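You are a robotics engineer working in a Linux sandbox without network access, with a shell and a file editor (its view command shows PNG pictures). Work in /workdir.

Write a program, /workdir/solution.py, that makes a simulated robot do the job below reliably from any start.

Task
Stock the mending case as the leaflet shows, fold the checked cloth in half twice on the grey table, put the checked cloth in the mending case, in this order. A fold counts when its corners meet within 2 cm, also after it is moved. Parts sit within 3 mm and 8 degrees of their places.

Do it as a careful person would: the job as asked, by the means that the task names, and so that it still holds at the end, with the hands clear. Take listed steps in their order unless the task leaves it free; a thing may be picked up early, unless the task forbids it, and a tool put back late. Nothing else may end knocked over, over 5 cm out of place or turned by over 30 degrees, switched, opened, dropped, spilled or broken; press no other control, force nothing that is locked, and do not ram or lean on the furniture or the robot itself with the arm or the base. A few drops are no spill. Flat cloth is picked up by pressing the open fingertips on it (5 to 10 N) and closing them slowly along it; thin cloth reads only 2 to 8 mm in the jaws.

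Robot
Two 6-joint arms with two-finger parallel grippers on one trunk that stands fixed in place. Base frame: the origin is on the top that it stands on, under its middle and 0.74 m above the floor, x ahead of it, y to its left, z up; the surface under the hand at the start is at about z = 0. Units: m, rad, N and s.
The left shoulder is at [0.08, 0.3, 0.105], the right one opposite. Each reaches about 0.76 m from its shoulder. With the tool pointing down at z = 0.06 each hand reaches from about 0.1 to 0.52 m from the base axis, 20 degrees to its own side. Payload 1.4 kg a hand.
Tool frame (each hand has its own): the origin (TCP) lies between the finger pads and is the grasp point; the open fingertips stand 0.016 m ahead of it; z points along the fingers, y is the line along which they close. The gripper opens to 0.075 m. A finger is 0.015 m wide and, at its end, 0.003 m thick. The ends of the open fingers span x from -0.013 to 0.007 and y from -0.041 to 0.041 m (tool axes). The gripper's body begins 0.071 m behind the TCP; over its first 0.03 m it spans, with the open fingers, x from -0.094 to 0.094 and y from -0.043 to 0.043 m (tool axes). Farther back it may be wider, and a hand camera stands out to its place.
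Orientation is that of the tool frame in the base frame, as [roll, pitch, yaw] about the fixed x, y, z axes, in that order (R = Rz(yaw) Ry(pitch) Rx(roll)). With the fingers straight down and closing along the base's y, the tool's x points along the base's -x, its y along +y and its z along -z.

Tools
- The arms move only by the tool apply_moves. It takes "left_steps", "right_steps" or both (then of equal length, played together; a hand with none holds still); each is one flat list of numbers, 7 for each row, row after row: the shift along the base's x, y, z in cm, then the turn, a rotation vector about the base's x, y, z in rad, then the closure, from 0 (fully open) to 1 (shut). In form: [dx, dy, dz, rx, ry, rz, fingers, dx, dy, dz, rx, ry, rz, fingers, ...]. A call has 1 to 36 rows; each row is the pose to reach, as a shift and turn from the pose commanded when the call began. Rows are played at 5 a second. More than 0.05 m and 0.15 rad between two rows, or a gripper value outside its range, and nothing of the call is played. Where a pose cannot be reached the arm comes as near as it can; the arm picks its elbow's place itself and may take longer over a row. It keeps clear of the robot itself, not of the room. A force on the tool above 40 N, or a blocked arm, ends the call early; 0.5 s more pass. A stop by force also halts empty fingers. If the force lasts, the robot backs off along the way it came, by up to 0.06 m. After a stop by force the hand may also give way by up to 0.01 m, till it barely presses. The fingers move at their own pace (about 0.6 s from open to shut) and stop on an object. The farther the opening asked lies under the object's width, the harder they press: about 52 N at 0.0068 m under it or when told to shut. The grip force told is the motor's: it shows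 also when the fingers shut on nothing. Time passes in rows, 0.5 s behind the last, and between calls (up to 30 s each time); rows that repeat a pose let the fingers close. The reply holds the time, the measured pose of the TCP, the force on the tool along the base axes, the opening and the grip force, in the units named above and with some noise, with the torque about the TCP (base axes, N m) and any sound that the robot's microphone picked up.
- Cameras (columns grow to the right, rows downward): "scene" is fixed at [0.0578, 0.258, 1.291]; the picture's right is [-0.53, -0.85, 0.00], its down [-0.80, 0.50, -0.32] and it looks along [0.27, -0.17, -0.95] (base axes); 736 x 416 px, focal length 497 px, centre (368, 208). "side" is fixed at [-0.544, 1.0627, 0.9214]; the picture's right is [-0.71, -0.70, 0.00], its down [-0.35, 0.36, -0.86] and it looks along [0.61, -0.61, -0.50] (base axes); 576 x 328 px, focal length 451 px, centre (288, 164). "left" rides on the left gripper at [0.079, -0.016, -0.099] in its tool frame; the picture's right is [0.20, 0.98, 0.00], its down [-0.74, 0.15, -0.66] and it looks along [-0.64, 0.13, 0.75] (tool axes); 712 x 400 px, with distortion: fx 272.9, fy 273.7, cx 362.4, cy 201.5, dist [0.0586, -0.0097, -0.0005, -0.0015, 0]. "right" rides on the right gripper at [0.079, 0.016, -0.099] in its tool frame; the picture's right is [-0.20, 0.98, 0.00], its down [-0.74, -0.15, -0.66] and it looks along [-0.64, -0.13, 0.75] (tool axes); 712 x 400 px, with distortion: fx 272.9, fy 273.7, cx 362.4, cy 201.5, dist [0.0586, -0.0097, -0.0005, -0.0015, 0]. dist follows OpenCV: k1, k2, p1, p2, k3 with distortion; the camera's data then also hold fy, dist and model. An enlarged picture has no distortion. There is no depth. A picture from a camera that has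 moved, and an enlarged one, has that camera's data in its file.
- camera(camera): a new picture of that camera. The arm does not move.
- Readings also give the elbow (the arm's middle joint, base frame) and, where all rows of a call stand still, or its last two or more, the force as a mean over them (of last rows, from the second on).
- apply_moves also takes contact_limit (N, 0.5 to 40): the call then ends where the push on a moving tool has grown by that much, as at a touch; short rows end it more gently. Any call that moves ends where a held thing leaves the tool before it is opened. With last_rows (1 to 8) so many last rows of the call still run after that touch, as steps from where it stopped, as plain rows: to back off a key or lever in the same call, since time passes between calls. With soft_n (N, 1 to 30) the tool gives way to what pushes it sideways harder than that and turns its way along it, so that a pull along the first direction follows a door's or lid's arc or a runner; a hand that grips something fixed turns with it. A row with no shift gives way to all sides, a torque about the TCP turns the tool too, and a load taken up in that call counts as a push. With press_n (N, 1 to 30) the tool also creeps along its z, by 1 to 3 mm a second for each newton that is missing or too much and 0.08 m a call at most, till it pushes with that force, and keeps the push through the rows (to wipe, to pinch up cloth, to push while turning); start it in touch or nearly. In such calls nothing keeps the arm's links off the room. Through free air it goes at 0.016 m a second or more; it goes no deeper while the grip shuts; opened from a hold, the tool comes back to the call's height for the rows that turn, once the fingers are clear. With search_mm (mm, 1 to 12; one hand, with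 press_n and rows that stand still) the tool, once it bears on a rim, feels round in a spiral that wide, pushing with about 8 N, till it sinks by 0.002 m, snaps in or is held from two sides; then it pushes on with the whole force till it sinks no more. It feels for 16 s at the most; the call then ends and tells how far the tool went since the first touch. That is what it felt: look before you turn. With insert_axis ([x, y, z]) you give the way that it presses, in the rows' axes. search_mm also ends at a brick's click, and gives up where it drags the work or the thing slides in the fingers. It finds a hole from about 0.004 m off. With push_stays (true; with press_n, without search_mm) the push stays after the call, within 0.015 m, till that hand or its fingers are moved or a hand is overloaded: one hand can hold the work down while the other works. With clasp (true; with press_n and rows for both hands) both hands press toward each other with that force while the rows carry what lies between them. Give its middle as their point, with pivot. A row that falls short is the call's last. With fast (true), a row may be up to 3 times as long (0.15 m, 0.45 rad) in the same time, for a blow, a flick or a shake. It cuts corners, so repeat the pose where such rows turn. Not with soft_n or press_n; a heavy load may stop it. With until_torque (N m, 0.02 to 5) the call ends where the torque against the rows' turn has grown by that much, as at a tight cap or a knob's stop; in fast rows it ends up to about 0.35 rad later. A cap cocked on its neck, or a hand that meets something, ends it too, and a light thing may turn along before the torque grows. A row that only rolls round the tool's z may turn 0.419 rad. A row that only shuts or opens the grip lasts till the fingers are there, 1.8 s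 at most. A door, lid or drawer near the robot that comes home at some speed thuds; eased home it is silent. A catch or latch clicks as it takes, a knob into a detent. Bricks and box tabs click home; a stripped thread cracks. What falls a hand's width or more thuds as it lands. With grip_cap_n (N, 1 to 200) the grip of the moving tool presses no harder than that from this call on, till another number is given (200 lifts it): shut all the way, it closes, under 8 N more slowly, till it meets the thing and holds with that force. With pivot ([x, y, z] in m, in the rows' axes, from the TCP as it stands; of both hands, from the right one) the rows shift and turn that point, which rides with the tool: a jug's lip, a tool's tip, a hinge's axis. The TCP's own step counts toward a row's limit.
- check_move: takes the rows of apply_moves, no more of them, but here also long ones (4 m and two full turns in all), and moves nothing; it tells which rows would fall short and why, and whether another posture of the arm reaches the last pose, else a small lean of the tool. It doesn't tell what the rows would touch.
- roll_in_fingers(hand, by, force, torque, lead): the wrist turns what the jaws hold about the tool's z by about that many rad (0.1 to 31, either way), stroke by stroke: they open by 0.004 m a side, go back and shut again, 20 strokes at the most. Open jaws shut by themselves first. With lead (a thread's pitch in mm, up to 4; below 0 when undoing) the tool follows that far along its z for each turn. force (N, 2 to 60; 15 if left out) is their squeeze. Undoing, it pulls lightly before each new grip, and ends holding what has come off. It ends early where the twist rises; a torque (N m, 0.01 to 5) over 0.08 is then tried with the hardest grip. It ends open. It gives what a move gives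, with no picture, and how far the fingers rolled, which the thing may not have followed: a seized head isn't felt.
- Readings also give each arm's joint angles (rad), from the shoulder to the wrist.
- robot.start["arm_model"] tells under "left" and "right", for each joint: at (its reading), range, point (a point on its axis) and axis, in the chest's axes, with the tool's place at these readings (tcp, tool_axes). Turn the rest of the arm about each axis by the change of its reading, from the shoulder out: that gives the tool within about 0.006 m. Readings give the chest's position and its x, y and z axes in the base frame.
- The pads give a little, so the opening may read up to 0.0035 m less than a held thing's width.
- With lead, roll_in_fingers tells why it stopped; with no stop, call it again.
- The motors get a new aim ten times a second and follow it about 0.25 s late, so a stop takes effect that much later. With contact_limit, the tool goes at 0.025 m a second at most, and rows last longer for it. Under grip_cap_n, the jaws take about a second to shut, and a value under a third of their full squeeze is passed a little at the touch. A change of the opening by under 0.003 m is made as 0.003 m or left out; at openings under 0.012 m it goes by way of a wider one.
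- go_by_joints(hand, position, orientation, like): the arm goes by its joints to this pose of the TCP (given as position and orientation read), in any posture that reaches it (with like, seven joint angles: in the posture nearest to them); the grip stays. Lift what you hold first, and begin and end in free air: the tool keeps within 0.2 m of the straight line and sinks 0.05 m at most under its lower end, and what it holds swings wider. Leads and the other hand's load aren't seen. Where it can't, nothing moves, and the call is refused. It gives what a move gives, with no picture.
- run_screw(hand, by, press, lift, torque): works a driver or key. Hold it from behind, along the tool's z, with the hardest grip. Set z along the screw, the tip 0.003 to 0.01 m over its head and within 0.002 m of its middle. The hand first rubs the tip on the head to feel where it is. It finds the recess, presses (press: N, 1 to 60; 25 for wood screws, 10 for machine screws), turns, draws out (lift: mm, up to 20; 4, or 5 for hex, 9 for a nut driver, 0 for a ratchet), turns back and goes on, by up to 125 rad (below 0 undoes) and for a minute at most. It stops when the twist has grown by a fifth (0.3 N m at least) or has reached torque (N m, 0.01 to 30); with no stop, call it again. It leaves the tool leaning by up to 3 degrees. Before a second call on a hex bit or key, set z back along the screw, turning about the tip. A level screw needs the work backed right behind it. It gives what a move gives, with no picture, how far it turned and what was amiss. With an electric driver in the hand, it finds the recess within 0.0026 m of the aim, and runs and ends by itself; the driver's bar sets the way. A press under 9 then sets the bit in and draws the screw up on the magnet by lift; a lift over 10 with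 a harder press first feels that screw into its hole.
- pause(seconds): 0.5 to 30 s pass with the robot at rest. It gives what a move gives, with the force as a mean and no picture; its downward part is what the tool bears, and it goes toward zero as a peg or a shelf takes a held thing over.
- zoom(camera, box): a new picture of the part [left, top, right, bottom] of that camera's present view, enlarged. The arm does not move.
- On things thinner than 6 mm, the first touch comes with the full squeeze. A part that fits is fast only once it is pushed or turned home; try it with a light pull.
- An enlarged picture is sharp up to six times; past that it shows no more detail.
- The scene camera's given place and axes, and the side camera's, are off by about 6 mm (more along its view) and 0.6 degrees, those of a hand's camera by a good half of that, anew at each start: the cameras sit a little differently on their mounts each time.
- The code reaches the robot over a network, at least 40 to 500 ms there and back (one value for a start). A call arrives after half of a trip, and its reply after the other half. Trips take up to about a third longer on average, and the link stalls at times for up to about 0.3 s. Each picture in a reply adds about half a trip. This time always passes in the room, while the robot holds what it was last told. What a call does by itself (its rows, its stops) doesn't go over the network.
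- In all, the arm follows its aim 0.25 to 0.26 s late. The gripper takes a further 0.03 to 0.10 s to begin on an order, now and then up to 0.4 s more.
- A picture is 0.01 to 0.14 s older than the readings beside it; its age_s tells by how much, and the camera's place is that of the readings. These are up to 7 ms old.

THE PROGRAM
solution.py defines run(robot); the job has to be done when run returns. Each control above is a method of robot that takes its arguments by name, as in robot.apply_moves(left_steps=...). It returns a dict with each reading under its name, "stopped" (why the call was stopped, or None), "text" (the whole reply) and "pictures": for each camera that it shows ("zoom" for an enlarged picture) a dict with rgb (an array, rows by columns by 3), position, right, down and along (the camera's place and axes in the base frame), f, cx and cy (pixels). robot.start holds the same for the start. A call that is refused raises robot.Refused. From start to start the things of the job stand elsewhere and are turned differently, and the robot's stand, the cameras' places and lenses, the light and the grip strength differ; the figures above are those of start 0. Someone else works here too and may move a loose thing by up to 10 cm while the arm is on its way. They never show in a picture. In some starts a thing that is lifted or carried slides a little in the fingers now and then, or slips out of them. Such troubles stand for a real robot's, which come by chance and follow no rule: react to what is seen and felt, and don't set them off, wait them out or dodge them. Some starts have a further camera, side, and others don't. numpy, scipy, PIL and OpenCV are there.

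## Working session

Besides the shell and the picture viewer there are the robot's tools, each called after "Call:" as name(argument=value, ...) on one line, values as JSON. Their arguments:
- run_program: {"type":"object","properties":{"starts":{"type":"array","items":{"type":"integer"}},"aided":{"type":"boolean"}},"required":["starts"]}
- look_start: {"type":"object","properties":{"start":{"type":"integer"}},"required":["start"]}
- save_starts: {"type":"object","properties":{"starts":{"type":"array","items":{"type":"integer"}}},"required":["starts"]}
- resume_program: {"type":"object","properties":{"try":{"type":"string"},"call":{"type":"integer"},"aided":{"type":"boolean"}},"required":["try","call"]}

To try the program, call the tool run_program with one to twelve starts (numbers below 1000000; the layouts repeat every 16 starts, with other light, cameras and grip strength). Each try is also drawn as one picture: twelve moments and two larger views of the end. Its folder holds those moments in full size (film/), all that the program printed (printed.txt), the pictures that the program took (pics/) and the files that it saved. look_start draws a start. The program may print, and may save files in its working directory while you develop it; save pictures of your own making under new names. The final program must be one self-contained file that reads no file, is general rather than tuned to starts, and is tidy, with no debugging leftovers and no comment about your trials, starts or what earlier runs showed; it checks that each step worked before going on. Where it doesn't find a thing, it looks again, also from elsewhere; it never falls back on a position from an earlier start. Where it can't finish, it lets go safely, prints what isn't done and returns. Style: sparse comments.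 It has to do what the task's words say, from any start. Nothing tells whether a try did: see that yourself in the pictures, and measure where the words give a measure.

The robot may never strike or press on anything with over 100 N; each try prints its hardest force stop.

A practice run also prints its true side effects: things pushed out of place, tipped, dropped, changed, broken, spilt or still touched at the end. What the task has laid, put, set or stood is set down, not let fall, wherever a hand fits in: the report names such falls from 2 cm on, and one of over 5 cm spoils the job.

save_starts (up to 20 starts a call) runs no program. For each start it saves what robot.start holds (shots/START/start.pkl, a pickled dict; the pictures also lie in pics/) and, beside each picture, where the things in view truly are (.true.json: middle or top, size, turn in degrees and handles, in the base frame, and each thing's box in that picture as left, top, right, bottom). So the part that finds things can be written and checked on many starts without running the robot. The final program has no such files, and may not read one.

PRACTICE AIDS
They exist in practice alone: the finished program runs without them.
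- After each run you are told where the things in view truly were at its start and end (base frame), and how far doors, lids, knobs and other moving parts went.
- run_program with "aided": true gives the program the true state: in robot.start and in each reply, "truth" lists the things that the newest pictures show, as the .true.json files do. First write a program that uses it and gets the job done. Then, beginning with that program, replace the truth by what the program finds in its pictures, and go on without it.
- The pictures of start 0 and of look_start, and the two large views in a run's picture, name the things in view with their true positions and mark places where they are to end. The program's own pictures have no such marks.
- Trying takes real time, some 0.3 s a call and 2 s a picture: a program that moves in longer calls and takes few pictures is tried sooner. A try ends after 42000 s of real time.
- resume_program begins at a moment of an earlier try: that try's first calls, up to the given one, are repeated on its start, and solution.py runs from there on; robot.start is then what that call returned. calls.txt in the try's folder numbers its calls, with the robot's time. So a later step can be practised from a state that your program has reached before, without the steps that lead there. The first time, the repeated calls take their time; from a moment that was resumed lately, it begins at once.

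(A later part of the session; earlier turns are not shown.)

View /workdir/v/a.png

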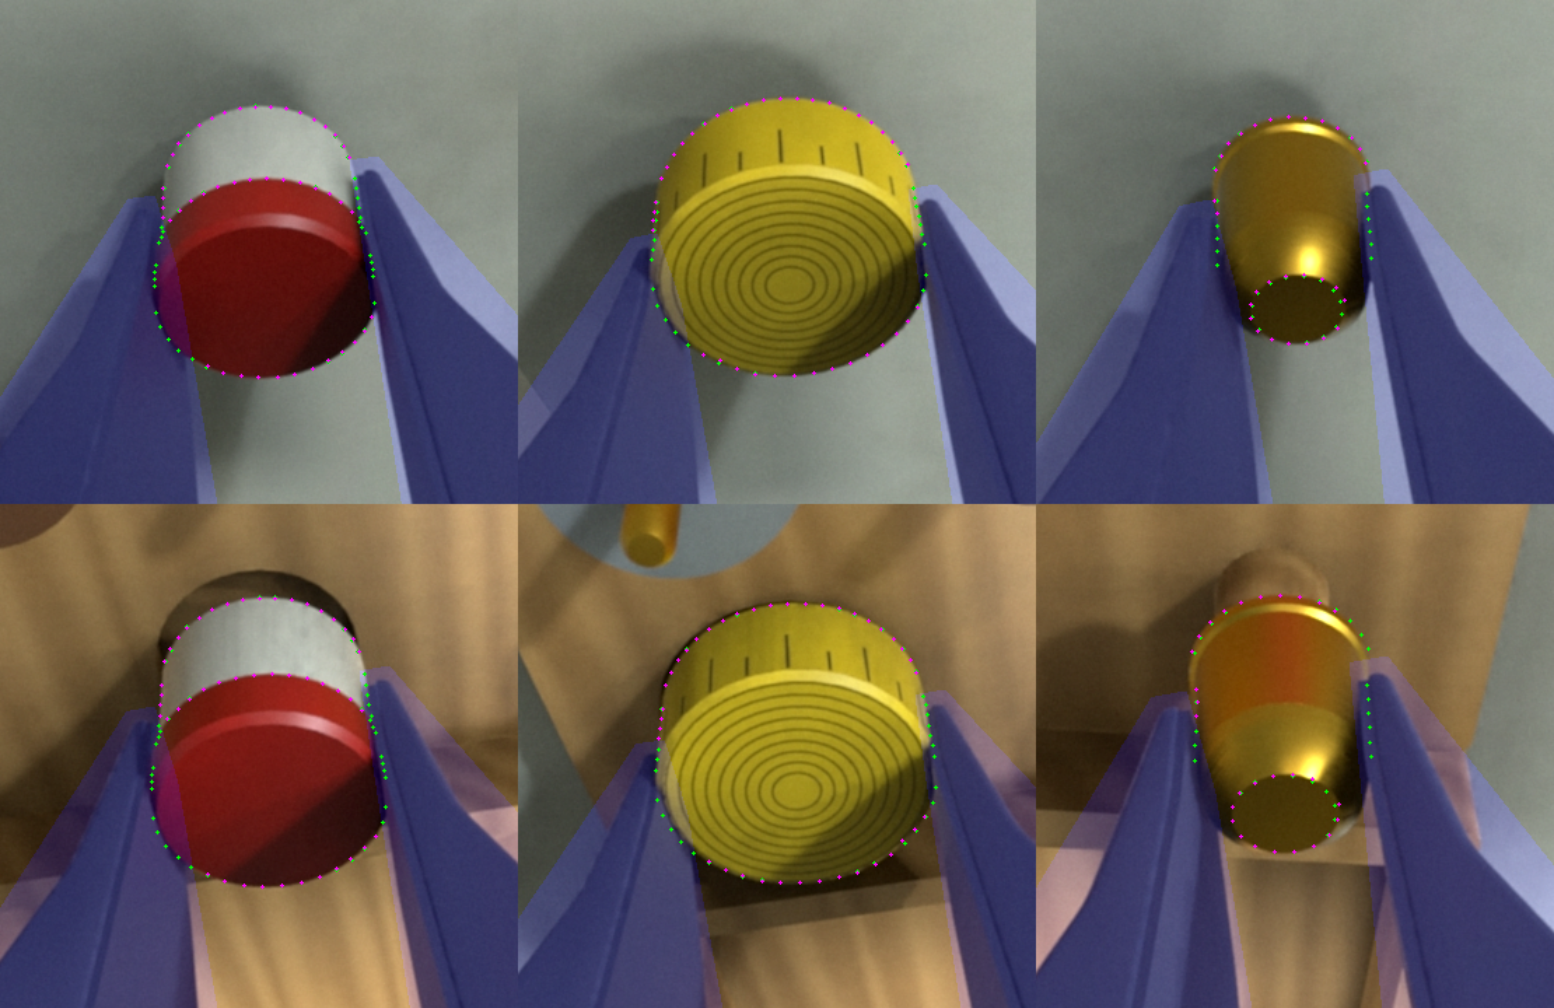

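```bash
cd /workdir && python3 - <<'E'
from devlib import *
for r in (.16,.22,.3,.45):
    T=pose([.06+r,-.3,.04],hand_down(0.,.1)); q=backward(ROOTS['right'],T)
    print(r,[(place(forward(ROOTS['right'],q+d))-place(T)).round(4)*1000 for d in np.diag(FRICTION)[:5]])
E
python3 - <<'E'
p='/workdir/src/5_robot.py'; s=open(p).read()
s=s.replace("FRICTION = np.array([.004, .012, .011, .011, .005, .003])","QUIVER = np.array([.004, .012, -.011, .011, .005, 0])")
a=s.index("    def make_up(");b=s.index("    def set_opening(")
s=s[:a]+'''    def quiver(self, tools, strengths):
        """Follow the poses with a small shake of all joints, which cancels their friction."""
        shake = np.outer(strengths * (-1) ** np.arange(len(tools)), QUIVER)
        self.follow([*forward(self.root, backward(self.root, np.array(tools)) + shake), tools[-1], tools[-1]])

    def settle(self, end, step=.015):
        way = line(self.goal, end, step)
        self.quiver(way + [end] * 8, np.r_[np.zeros(len(way)), np.linspace(1.9, .5, 8)])

'''+s[b:]
s=s.replace('''    def take(self, frame, screens, points=None):
        """A view of the points, or of all that the camera sees."""''','''    def take(self, frame, screens, points=None):
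        """A view of the points, or of all that the camera sees, and the frame given with it."""''')
s=s.replace('''        view = View(picture['rgb'], picture['f'], (picture['cx'], picture['cy']), frame, self.cast, screens)
        keep(view, self)  #D
        return view
''','''        view = View(picture['rgb'], picture['f'], (picture['cx'], picture['cy']), frame, self.cast, screens)
        return view, picture_frame(picture)
''')
s=s.replace('''        return self.camera.take(self.tool @ self.mount, screens, points)
''','''        view, given = self.camera.take(self.tool @ self.mount, screens, points)
        self.read_pose = given @ inverse(self.given_mount)
        view.frame = self.tool @ self.mount
        keep(view, self.camera)  #D
        return view
''')
s=s.replace('''        return self.scene.take(self.scene.frame, screens, points)
''','''        view, _ = self.scene.take(self.scene.frame, screens, points)
        keep(view, self.scene)  #D
        return view
''')
s=s.replace('''    def read_pose(self):
        return pose(''','''    def take_reading(self):
        self.read_pose = pose(''').replace("        self.aim = self.read_pose()\n        self.mount","        self.take_reading()\n        self.aim = self.read_pose\n        self.mount").replace("read_pose()","read_pose")
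s=s.replace('''            self.reading = reply
''','''            self.reading = reply
            for arm in self.arms:
                arm.take_reading()
''')
open(p,'w').write(s)
p='/workdir/src/4_parts.py'; s=open(p).read()
s=s.replace('''def fit_part(view, part, firmness, reach=.003):
    """The part fitted to its edges; firmness holds shift and tilt near the guess (1/m, 1/rad)."""
''','''def fit_part(view, part, depth_doubt, tilt_doubt, reach=.002):
    """The part fitted to its edges, with the share of them that fit as its merit."""
    ray = unit(part.middle - view.eye)

''')
s=s.replace('''np.log1p((miss / noise) ** 2)), change * firmness]''','''np.log1p((miss / noise) ** 2)),
                         change[:3] / .02, change[:3] @ ray / depth_doubt, change[3:] / tilt_doubt]''')
s=s.replace("(abs(fit.fun[:-6]) < 1.2).sum() / shown.sum()","(abs(fit.fun[:-7]) < 1.2).sum() / max(view.shows(view.project(points[shown])).sum(), .6 * shown.sum())")
open(p,'w').write(s)
p='/workdir/src/6_stock.py'; s=open(p).read()
s=s.replace('''UPRIGHT = np.array([50, 50, 200, 300, 300, 300])
LOOSE = np.array([200, 200, 200, 8, 8, 8])
''','')
s=s.replace("fit_part(view, guess, UPRIGHT, .002)","fit_part(view, guess, .005, .002)")
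s=s.replace('''        arm.make_up(backed(grasp, .045))
        arm.glide(backed(grasp, .002), .01)
''','''        arm.glide(backed(grasp, .045))
        arm.settle(grasp, .01)
''').replace("            arm.make_up(grasp)\n","            arm.settle(shifted(arm.goal, -grasp[:3, :3] @ miss))\n")
s=s.replace('''        arm.held.foot[1] = 0
        arm.glide(shifted(arm.goal, .022 * Z), .008)
        self.check_hold()
''','''        arm.held.foot[1] = 0
        self.check_hold()
        arm.glide(shifted(arm.goal, .022 * Z), .008)
''')
a=s.index("        fitted = fit_part(view, held.moved");b=s.index("        dev('held'")
s=s[:a]+'''        fitted = fit_part(view, held.moved(arm.tool), 3e-5, .001)
        if fitted.merit < .62:
            dev('not as held', fitted.moved(inverse(arm.tool)))  #D
            slides = grid(span(.012, .0015), span(.6, .075), span(.018, .0015))
            axes = rot(slides * Y) @ held.axis
            feet = held.middle + slides * [1, 0, 1] - axes * held.shape.height / 2
            guess = best_guess(view.reduced(2000 / view.scale(fitted.middle)), held.name, apply(arm.tool, feet),
                               axes @ arm.tool[:3, :3].T)
            slid = max((fit_part(view, each, .0003, .02) for each in (fitted, guess)), key=lambda part: part.merit)
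            if slid.merit > fitted.merit + .12:
                fitted = slid
'''+s[b:]
s=s.replace("dev('held', fitted.moved(inverse(arm.tool)))","dev('held', fitted.moved(inverse(arm.tool)), level=1 if norm(fitted.foot - held.moved(arm.tool).foot) > .0004 else 2)")
a=s.index("        lead = None\n");b=s.index("        self.release()")
s=s[:a]+'''        part, case = self.held_in_case()
        foot = apply(case, part.foot)
        hover = pose(apply(case, [x, y, top + .004]), rot(case[:3, :3] @ np.cross(part.axis, Z))) @ pose(-foot) @ arm.tool
        arm.settle(hover)
        part, case = self.held_in_case()
        hover = shifted(hover, case[:3, :3] @ ([x, y, top + .003] - part.foot))
        for attempt in range(14):
            arm.settle(hover)
            arm.quiver(line(hover, shifted(hover, -.0085 * Z), rows=10), 1.15)
            part, case = self.held_in_case()
            if part.foot[2] < top - .003:
                break
            eye = apply(inverse(case), place(arm.tool @ arm.mount))
            on_rim = eye + (part.foot - eye) * (top - .0003 - eye[2]) / (part.foot[2] - eye[2])
            scatter = rot(2.4 * attempt * Z) @ X * .0005 * np.sqrt(max(attempt - 1, 0))
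            hover = shifted(hover, case[:3, :3] @ flat([x, y, top] - on_rim + scatter) * .8)
            dev('on rim', (on_rim - [x, y, top]) * 1000)  #D
        else:
            raise Trouble('it does not go in')
        dev('PECKS', name, attempt + 1)  #D
        arm.quiver(line(arm.goal, shifted(arm.goal, (bottom - .006 - part.foot[2]) * Z), .002, rows=6), 1.1)
        part, case = self.held_in_case()
        arm.glide(shifted(arm.goal, (arm.tool[2, 3] - arm.goal[2, 3]) * Z))
'''+s[b:]
s=s.replace("Part(name, self.seat(name)), LOOSE)","Part(name, self.seat(name)), .0001, .01)")
open(p,'w').write(s)
E
python3 build.py x/stock.py
```

```text
0.16 [array([-0. ,  0.6,  0. ]), array([-0.8,  0. , -1.7]), array([-3.5,  0. , -2.4]), array([-2.7,  0. ,  0.2]), array([-0. , -0.8,  0. ])]
0.22 [array([-0. ,  0.9, -0. ]), array([-0.8,  0. , -2.4]), array([-3.6,  0. , -2.4]), array([-2.7,  0. ,  0.2]), array([-0. , -0.8,  0. ])]
0.3 [array([-0. ,  1.2,  0. ]), array([-0.8,  0. , -3.4]), array([-3.6,  0. , -2.4]), array([-2.7,  0. ,  0.2]), array([-0. , -0.8,  0. ])]
0.45 [array([-0. ,  1.8,  0. ]), array([-0.8,  0. , -5.2]), array([-2.7,  0. , -2.5]), array([-2.7,  0. ,  0.2]), array([-0. , -0.8,  0. ])]
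1490 lines
```

Call:
run_program(starts=[0,1,5,10], aided=true)

```text
start 0: the program ran to its end; ended at 290 s after 158 calls; force stops 0; side effects: mk tape is still touched; picture: runs/013_start0/film.png
truly, at the start (base frame, m): cotton spool middle [0.608, -0.289, 0.017], turned -85.0 degrees; cotton spool middle [0.57, -0.341, 0.017], turned -99.0 degrees; cotton spool middle [0.171, -0.197, 0.017], turned 55.0 degrees; cotton spool middle [0.337, -0.315, 0.017], turned 88.0 degrees; cotton spool middle [0.617, -0.213, 0.017], turned -111.0 degrees; pin pot middle [0.293, -0.381, 0.013], turned 149.0 degrees; thimble middle [0.333, -0.47, 0.011], turned -112.0 degrees; needle tube middle [0.398, -0.299, 0.031], turned 33.0 degrees; tape measure middle [0.475, -0.467, 0.008], turned -158.0 degrees; checked cloth middle [0.386, 0.232, 0.001], its own corners [[0.227, 0.417, 0.002], [0.205, 0.084, 0.001], [0.536, 0.055, 0.001], [0.559, 0.388, 0.001]], 100% lying open; grey table top [0.348, 0.08, 0.0], turned -90.0 degrees; mending case top [0.441, -0.142, 0.005], turned -90.0 degrees; mending case middle [0.398, -0.142, 0.017], turned -90.0 degrees; mending kit leaflet middle [0.647, 0.203, 0.143], turned -90.0 degrees
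truly, at the end (base frame, m): cotton spool middle [0.608, -0.289, 0.017], turned -85.0 degrees; cotton spool middle [0.57, -0.341, 0.017], turned -99.0 degrees; cotton spool middle [0.171, -0.197, 0.017], turned 55.0 degrees; cotton spool middle [0.337, -0.315, 0.017], turned 88.0 degrees; cotton spool middle [0.617, -0.213, 0.017], turned -111.0 degrees; pin pot middle [0.303, -0.157, 0.018], turned 169.0 degrees; thimble middle [0.333, -0.47, 0.011], turned -112.0 degrees; needle tube middle [0.398, -0.299, 0.031], turned 33.0 degrees; tape measure middle [0.297, -0.227, 0.019], turned -147.0 degrees; checked cloth middle [0.386, 0.232, 0.001], its own corners [[0.227, 0.417, 0.002], [0.205, 0.084, 0.001], [0.536, 0.055, 0.001], [0.559, 0.388, 0.001]], 100% lying open; grey table top [0.348, 0.08, 0.0], turned -90.0 degrees; mending case top [0.441, -0.142, 0.005], turned -90.0 degrees; mending case middle [0.398, -0.142, 0.017], turned -90.0 degrees; mending kit leaflet middle [0.647, 0.203, 0.143], turned -90.0 degrees

start 1: the program ran to its end; ended at 445 s after 357 calls; force stops 0; side effects: mk pink is still touched; picture: runs/013_start1/film.png
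truly, at the start (base frame, m): cotton spool middle [0.13, -0.549, 0.017], turned 121.0 degrees; cotton spool middle [0.202, -0.575, 0.017], turned -163.0 degrees; cotton spool middle [0.37, -0.457, 0.017], turned -91.0 degrees; cotton spool middle [0.022, -0.419, 0.017], turned 75.0 degrees; cotton spool middle [0.473, -0.537, 0.017], turned 107.0 degrees; pin pot middle [0.28, -0.479, 0.013], turned 41.0 degrees; thimble middle [0.557, -0.437, 0.011], turned 62.0 degrees; needle tube middle [0.431, -0.588, 0.031], turned 64.0 degrees; tape measure middle [0.617, -0.387, 0.008], turned 70.0 degrees; checked cloth middle [0.334, 0.078, 0.001], its own corners [[0.124, 0.201, 0.002], [0.21, -0.121, 0.001], [0.533, -0.041, 0.001], [0.446, 0.281, 0.001]], 100% lying open; grey table top [0.298, -0.07, 0.0], turned -90.0 degrees; mending case top [0.391, -0.292, 0.005], turned -90.0 degrees; mending case middle [0.348, -0.292, 0.017], turned -90.0 degrees; mending kit leaflet middle [0.614, 0.014, 0.143], turned -91.0 degrees
truly, at the end (base frame, m): cotton spool middle [0.211, -0.202, 0.028], turned -89.0 degrees; cotton spool middle [0.211, -0.247, 0.028], turned -32.0 degrees; cotton spool middle [0.211, -0.292, 0.028], turned -84.0 degrees; cotton spool middle [0.022, -0.419, 0.017], turned 75.0 degrees; cotton spool middle [0.473, -0.537, 0.017], turned 107.0 degrees; pin pot middle [0.252, -0.308, 0.018], turned 82.0 degrees; thimble middle [0.254, -0.201, 0.022], turned 101.0 degrees; needle tube middle [0.253, -0.25, 0.036], turned 110.0 degrees; tape measure middle [0.252, -0.376, 0.013], turned 100.0 degrees; checked cloth middle [0.334, 0.078, 0.001], its own corners [[0.124, 0.201, 0.002], [0.21, -0.121, 0.001], [0.533, -0.041, 0.001], [0.446, 0.281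, 0.001]], 100% lying open; grey table top [0.298, -0.07, 0.0], turned -90.0 degrees; mending case top [0.391, -0.292, 0.005], turned -90.0 degrees; mending case middle [0.348, -0.292, 0.017], turned -90.0 degrees; mending kit leaflet middle [0.614, 0.014, 0.143], turned -91.0 degrees

start 5: the program ran to its end; ended at 468 s after 366 calls; force stops 0; side effects: mk pink is still touched; picture: runs/013_start5/film.png
truly, at the start (base frame, m): cotton spool middle [0.391, -0.34, 0.017], turned 119.0 degrees; cotton spool middle [0.42, -0.41, 0.017], turned 96.0 degrees; cotton spool middle [0.271, -0.38, 0.017], turned 52.0 degrees; cotton spool middle [0.318, -0.478, 0.017], turned -21.0 degrees; cotton spool middle [0.153, -0.262, 0.017], turned 86.0 degrees; pin pot middle [0.335, -0.321, 0.013], turned 126.0 degrees; thimble middle [0.583, -0.333, 0.011], turned 71.0 degrees; needle tube middle [0.445, -0.316, 0.031], turned 153.0 degrees; tape measure middle [0.223, -0.44, 0.008], turned 131.0 degrees; checked cloth middle [0.365, 0.21, 0.001], its own corners [[0.146, 0.317, 0.002], [0.257, 0.003, 0.001], [0.572, 0.107, 0.001], [0.461, 0.422, 0.001]], 100% lying open; grey table top [0.348, 0.08, 0.0], turned -90.0 degrees; mending case top [0.441, -0.142, 0.005], turned -90.0 degrees; mending case middle [0.398, -0.142, 0.017], turned -90.0 degrees; mending kit leaflet middle [0.662, 0.301, 0.143], turned -94.0 degrees
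truly, at the end (base frame, m): cotton spool middle [0.261, -0.052, 0.028], turned -153.0 degrees; cotton spool middle [0.26, -0.097, 0.028], turned -179.0 degrees; cotton spool middle [0.261, -0.141, 0.028], turned 63.0 degrees; cotton spool middle [0.318, -0.478, 0.017], turned -21.0 degrees; cotton spool middle [0.153, -0.262, 0.017], turned 86.0 degrees; pin pot middle [0.302, -0.157, 0.018], turned 133.0 degrees; thimble middle [0.304, -0.052, 0.022], turned 93.0 degrees; needle tube middle [0.303, -0.1, 0.036], turned -164.0 degrees; tape measure middle [0.302, -0.226, 0.013], turned 156.0 degrees; checked cloth middle [0.365, 0.21, 0.001], its own corners [[0.146, 0.317, 0.002], [0.257, 0.003, 0.001], [0.572, 0.107, 0.001], [0.461, 0.422, 0.001]], 100% lying open; grey table top [0.348, 0.08, 0.0], turned -90.0 degrees; mending case top [0.441, -0.142, 0.005], turned -90.0 degrees; mending case middle [0.398, -0.142, 0.017], turned -90.0 degrees; mending kit leaflet middle [0.662, 0.301, 0.143], turned -94.0 degrees

start 10: the program ran to its end; ended at 424 s after 1074 calls; force stops 0; side effects: none; picture: runs/013_start10/film.png
truly, at the start (base frame, m): cotton spool middle [0.123, -0.439, 0.017], turned -124.0 degrees; cotton spool middle [0.41, -0.429, 0.017], turned -116.0 degrees; cotton spool middle [0.235, -0.405, 0.017], turned 1.0 degrees; cotton spool middle [0.623, -0.323, 0.017], turned -165.0 degrees; cotton spool middle [0.309, -0.442, 0.017], turned -82.0 degrees; pin pot middle [0.337, -0.519, 0.013], turned -90.0 degrees; thimble middle [0.503, -0.441, 0.011], turned 87.0 degrees; needle tube middle [0.338, -0.589, 0.031], turned 54.0 degrees; tape measure middle [0.554, -0.508, 0.008], turned -115.0 degrees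; checked cloth middle [0.332, 0.099, 0.001], its own corners [[0.164, 0.275, 0.002], [0.159, -0.059, 0.001], [0.492, -0.07, 0.001], [0.496, 0.264, 0.001]], 100% lying open; grey table top [0.348, -0.02, 0.0], turned -90.0 degrees; mending case top [0.441, -0.242, 0.005], turned -90.0 degrees; mending kit leaflet middle [0.666, 0.09, 0.143], turned -88.0 degrees; mending case middle [0.398, -0.242, 0.017], turned -90.0 degrees
truly, at the end (base frame, m): cotton spool middle [0.123, -0.439, 0.017], turned -124.0 degrees; cotton spool middle [0.41, -0.429, 0.017], turned -116.0 degrees; cotton spool middle [0.235, -0.405, 0.017], turned 1.0 degrees; cotton spool middle [0.623, -0.323, 0.017], turned -165.0 degrees; cotton spool middle [0.309, -0.442, 0.017], turned -82.0 degrees; pin pot middle [0.302, -0.258, 0.018], turned -52.0 degrees; thimble middle [0.303, -0.151, 0.022], turned 124.0 degrees; needle tube middle [0.338, -0.589, 0.031], turned 54.0 degrees; tape measure middle [0.303, -0.326, 0.013], turned -98.0 degrees; checked cloth middle [0.332, 0.099, 0.001], its own corners [[0.164, 0.275, 0.002], [0.159, -0.059, 0.001], [0.492, -0.07, 0.001], [0.496, 0.264, 0.001]], 100% lying open; grey table top [0.348, -0.02, 0.0], turned -90.0 degrees; mending case top [0.441, -0.242, 0.005], turned -90.0 degrees; mending case middle [0.398, -0.242, 0.017], turned -90.0 degrees
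```

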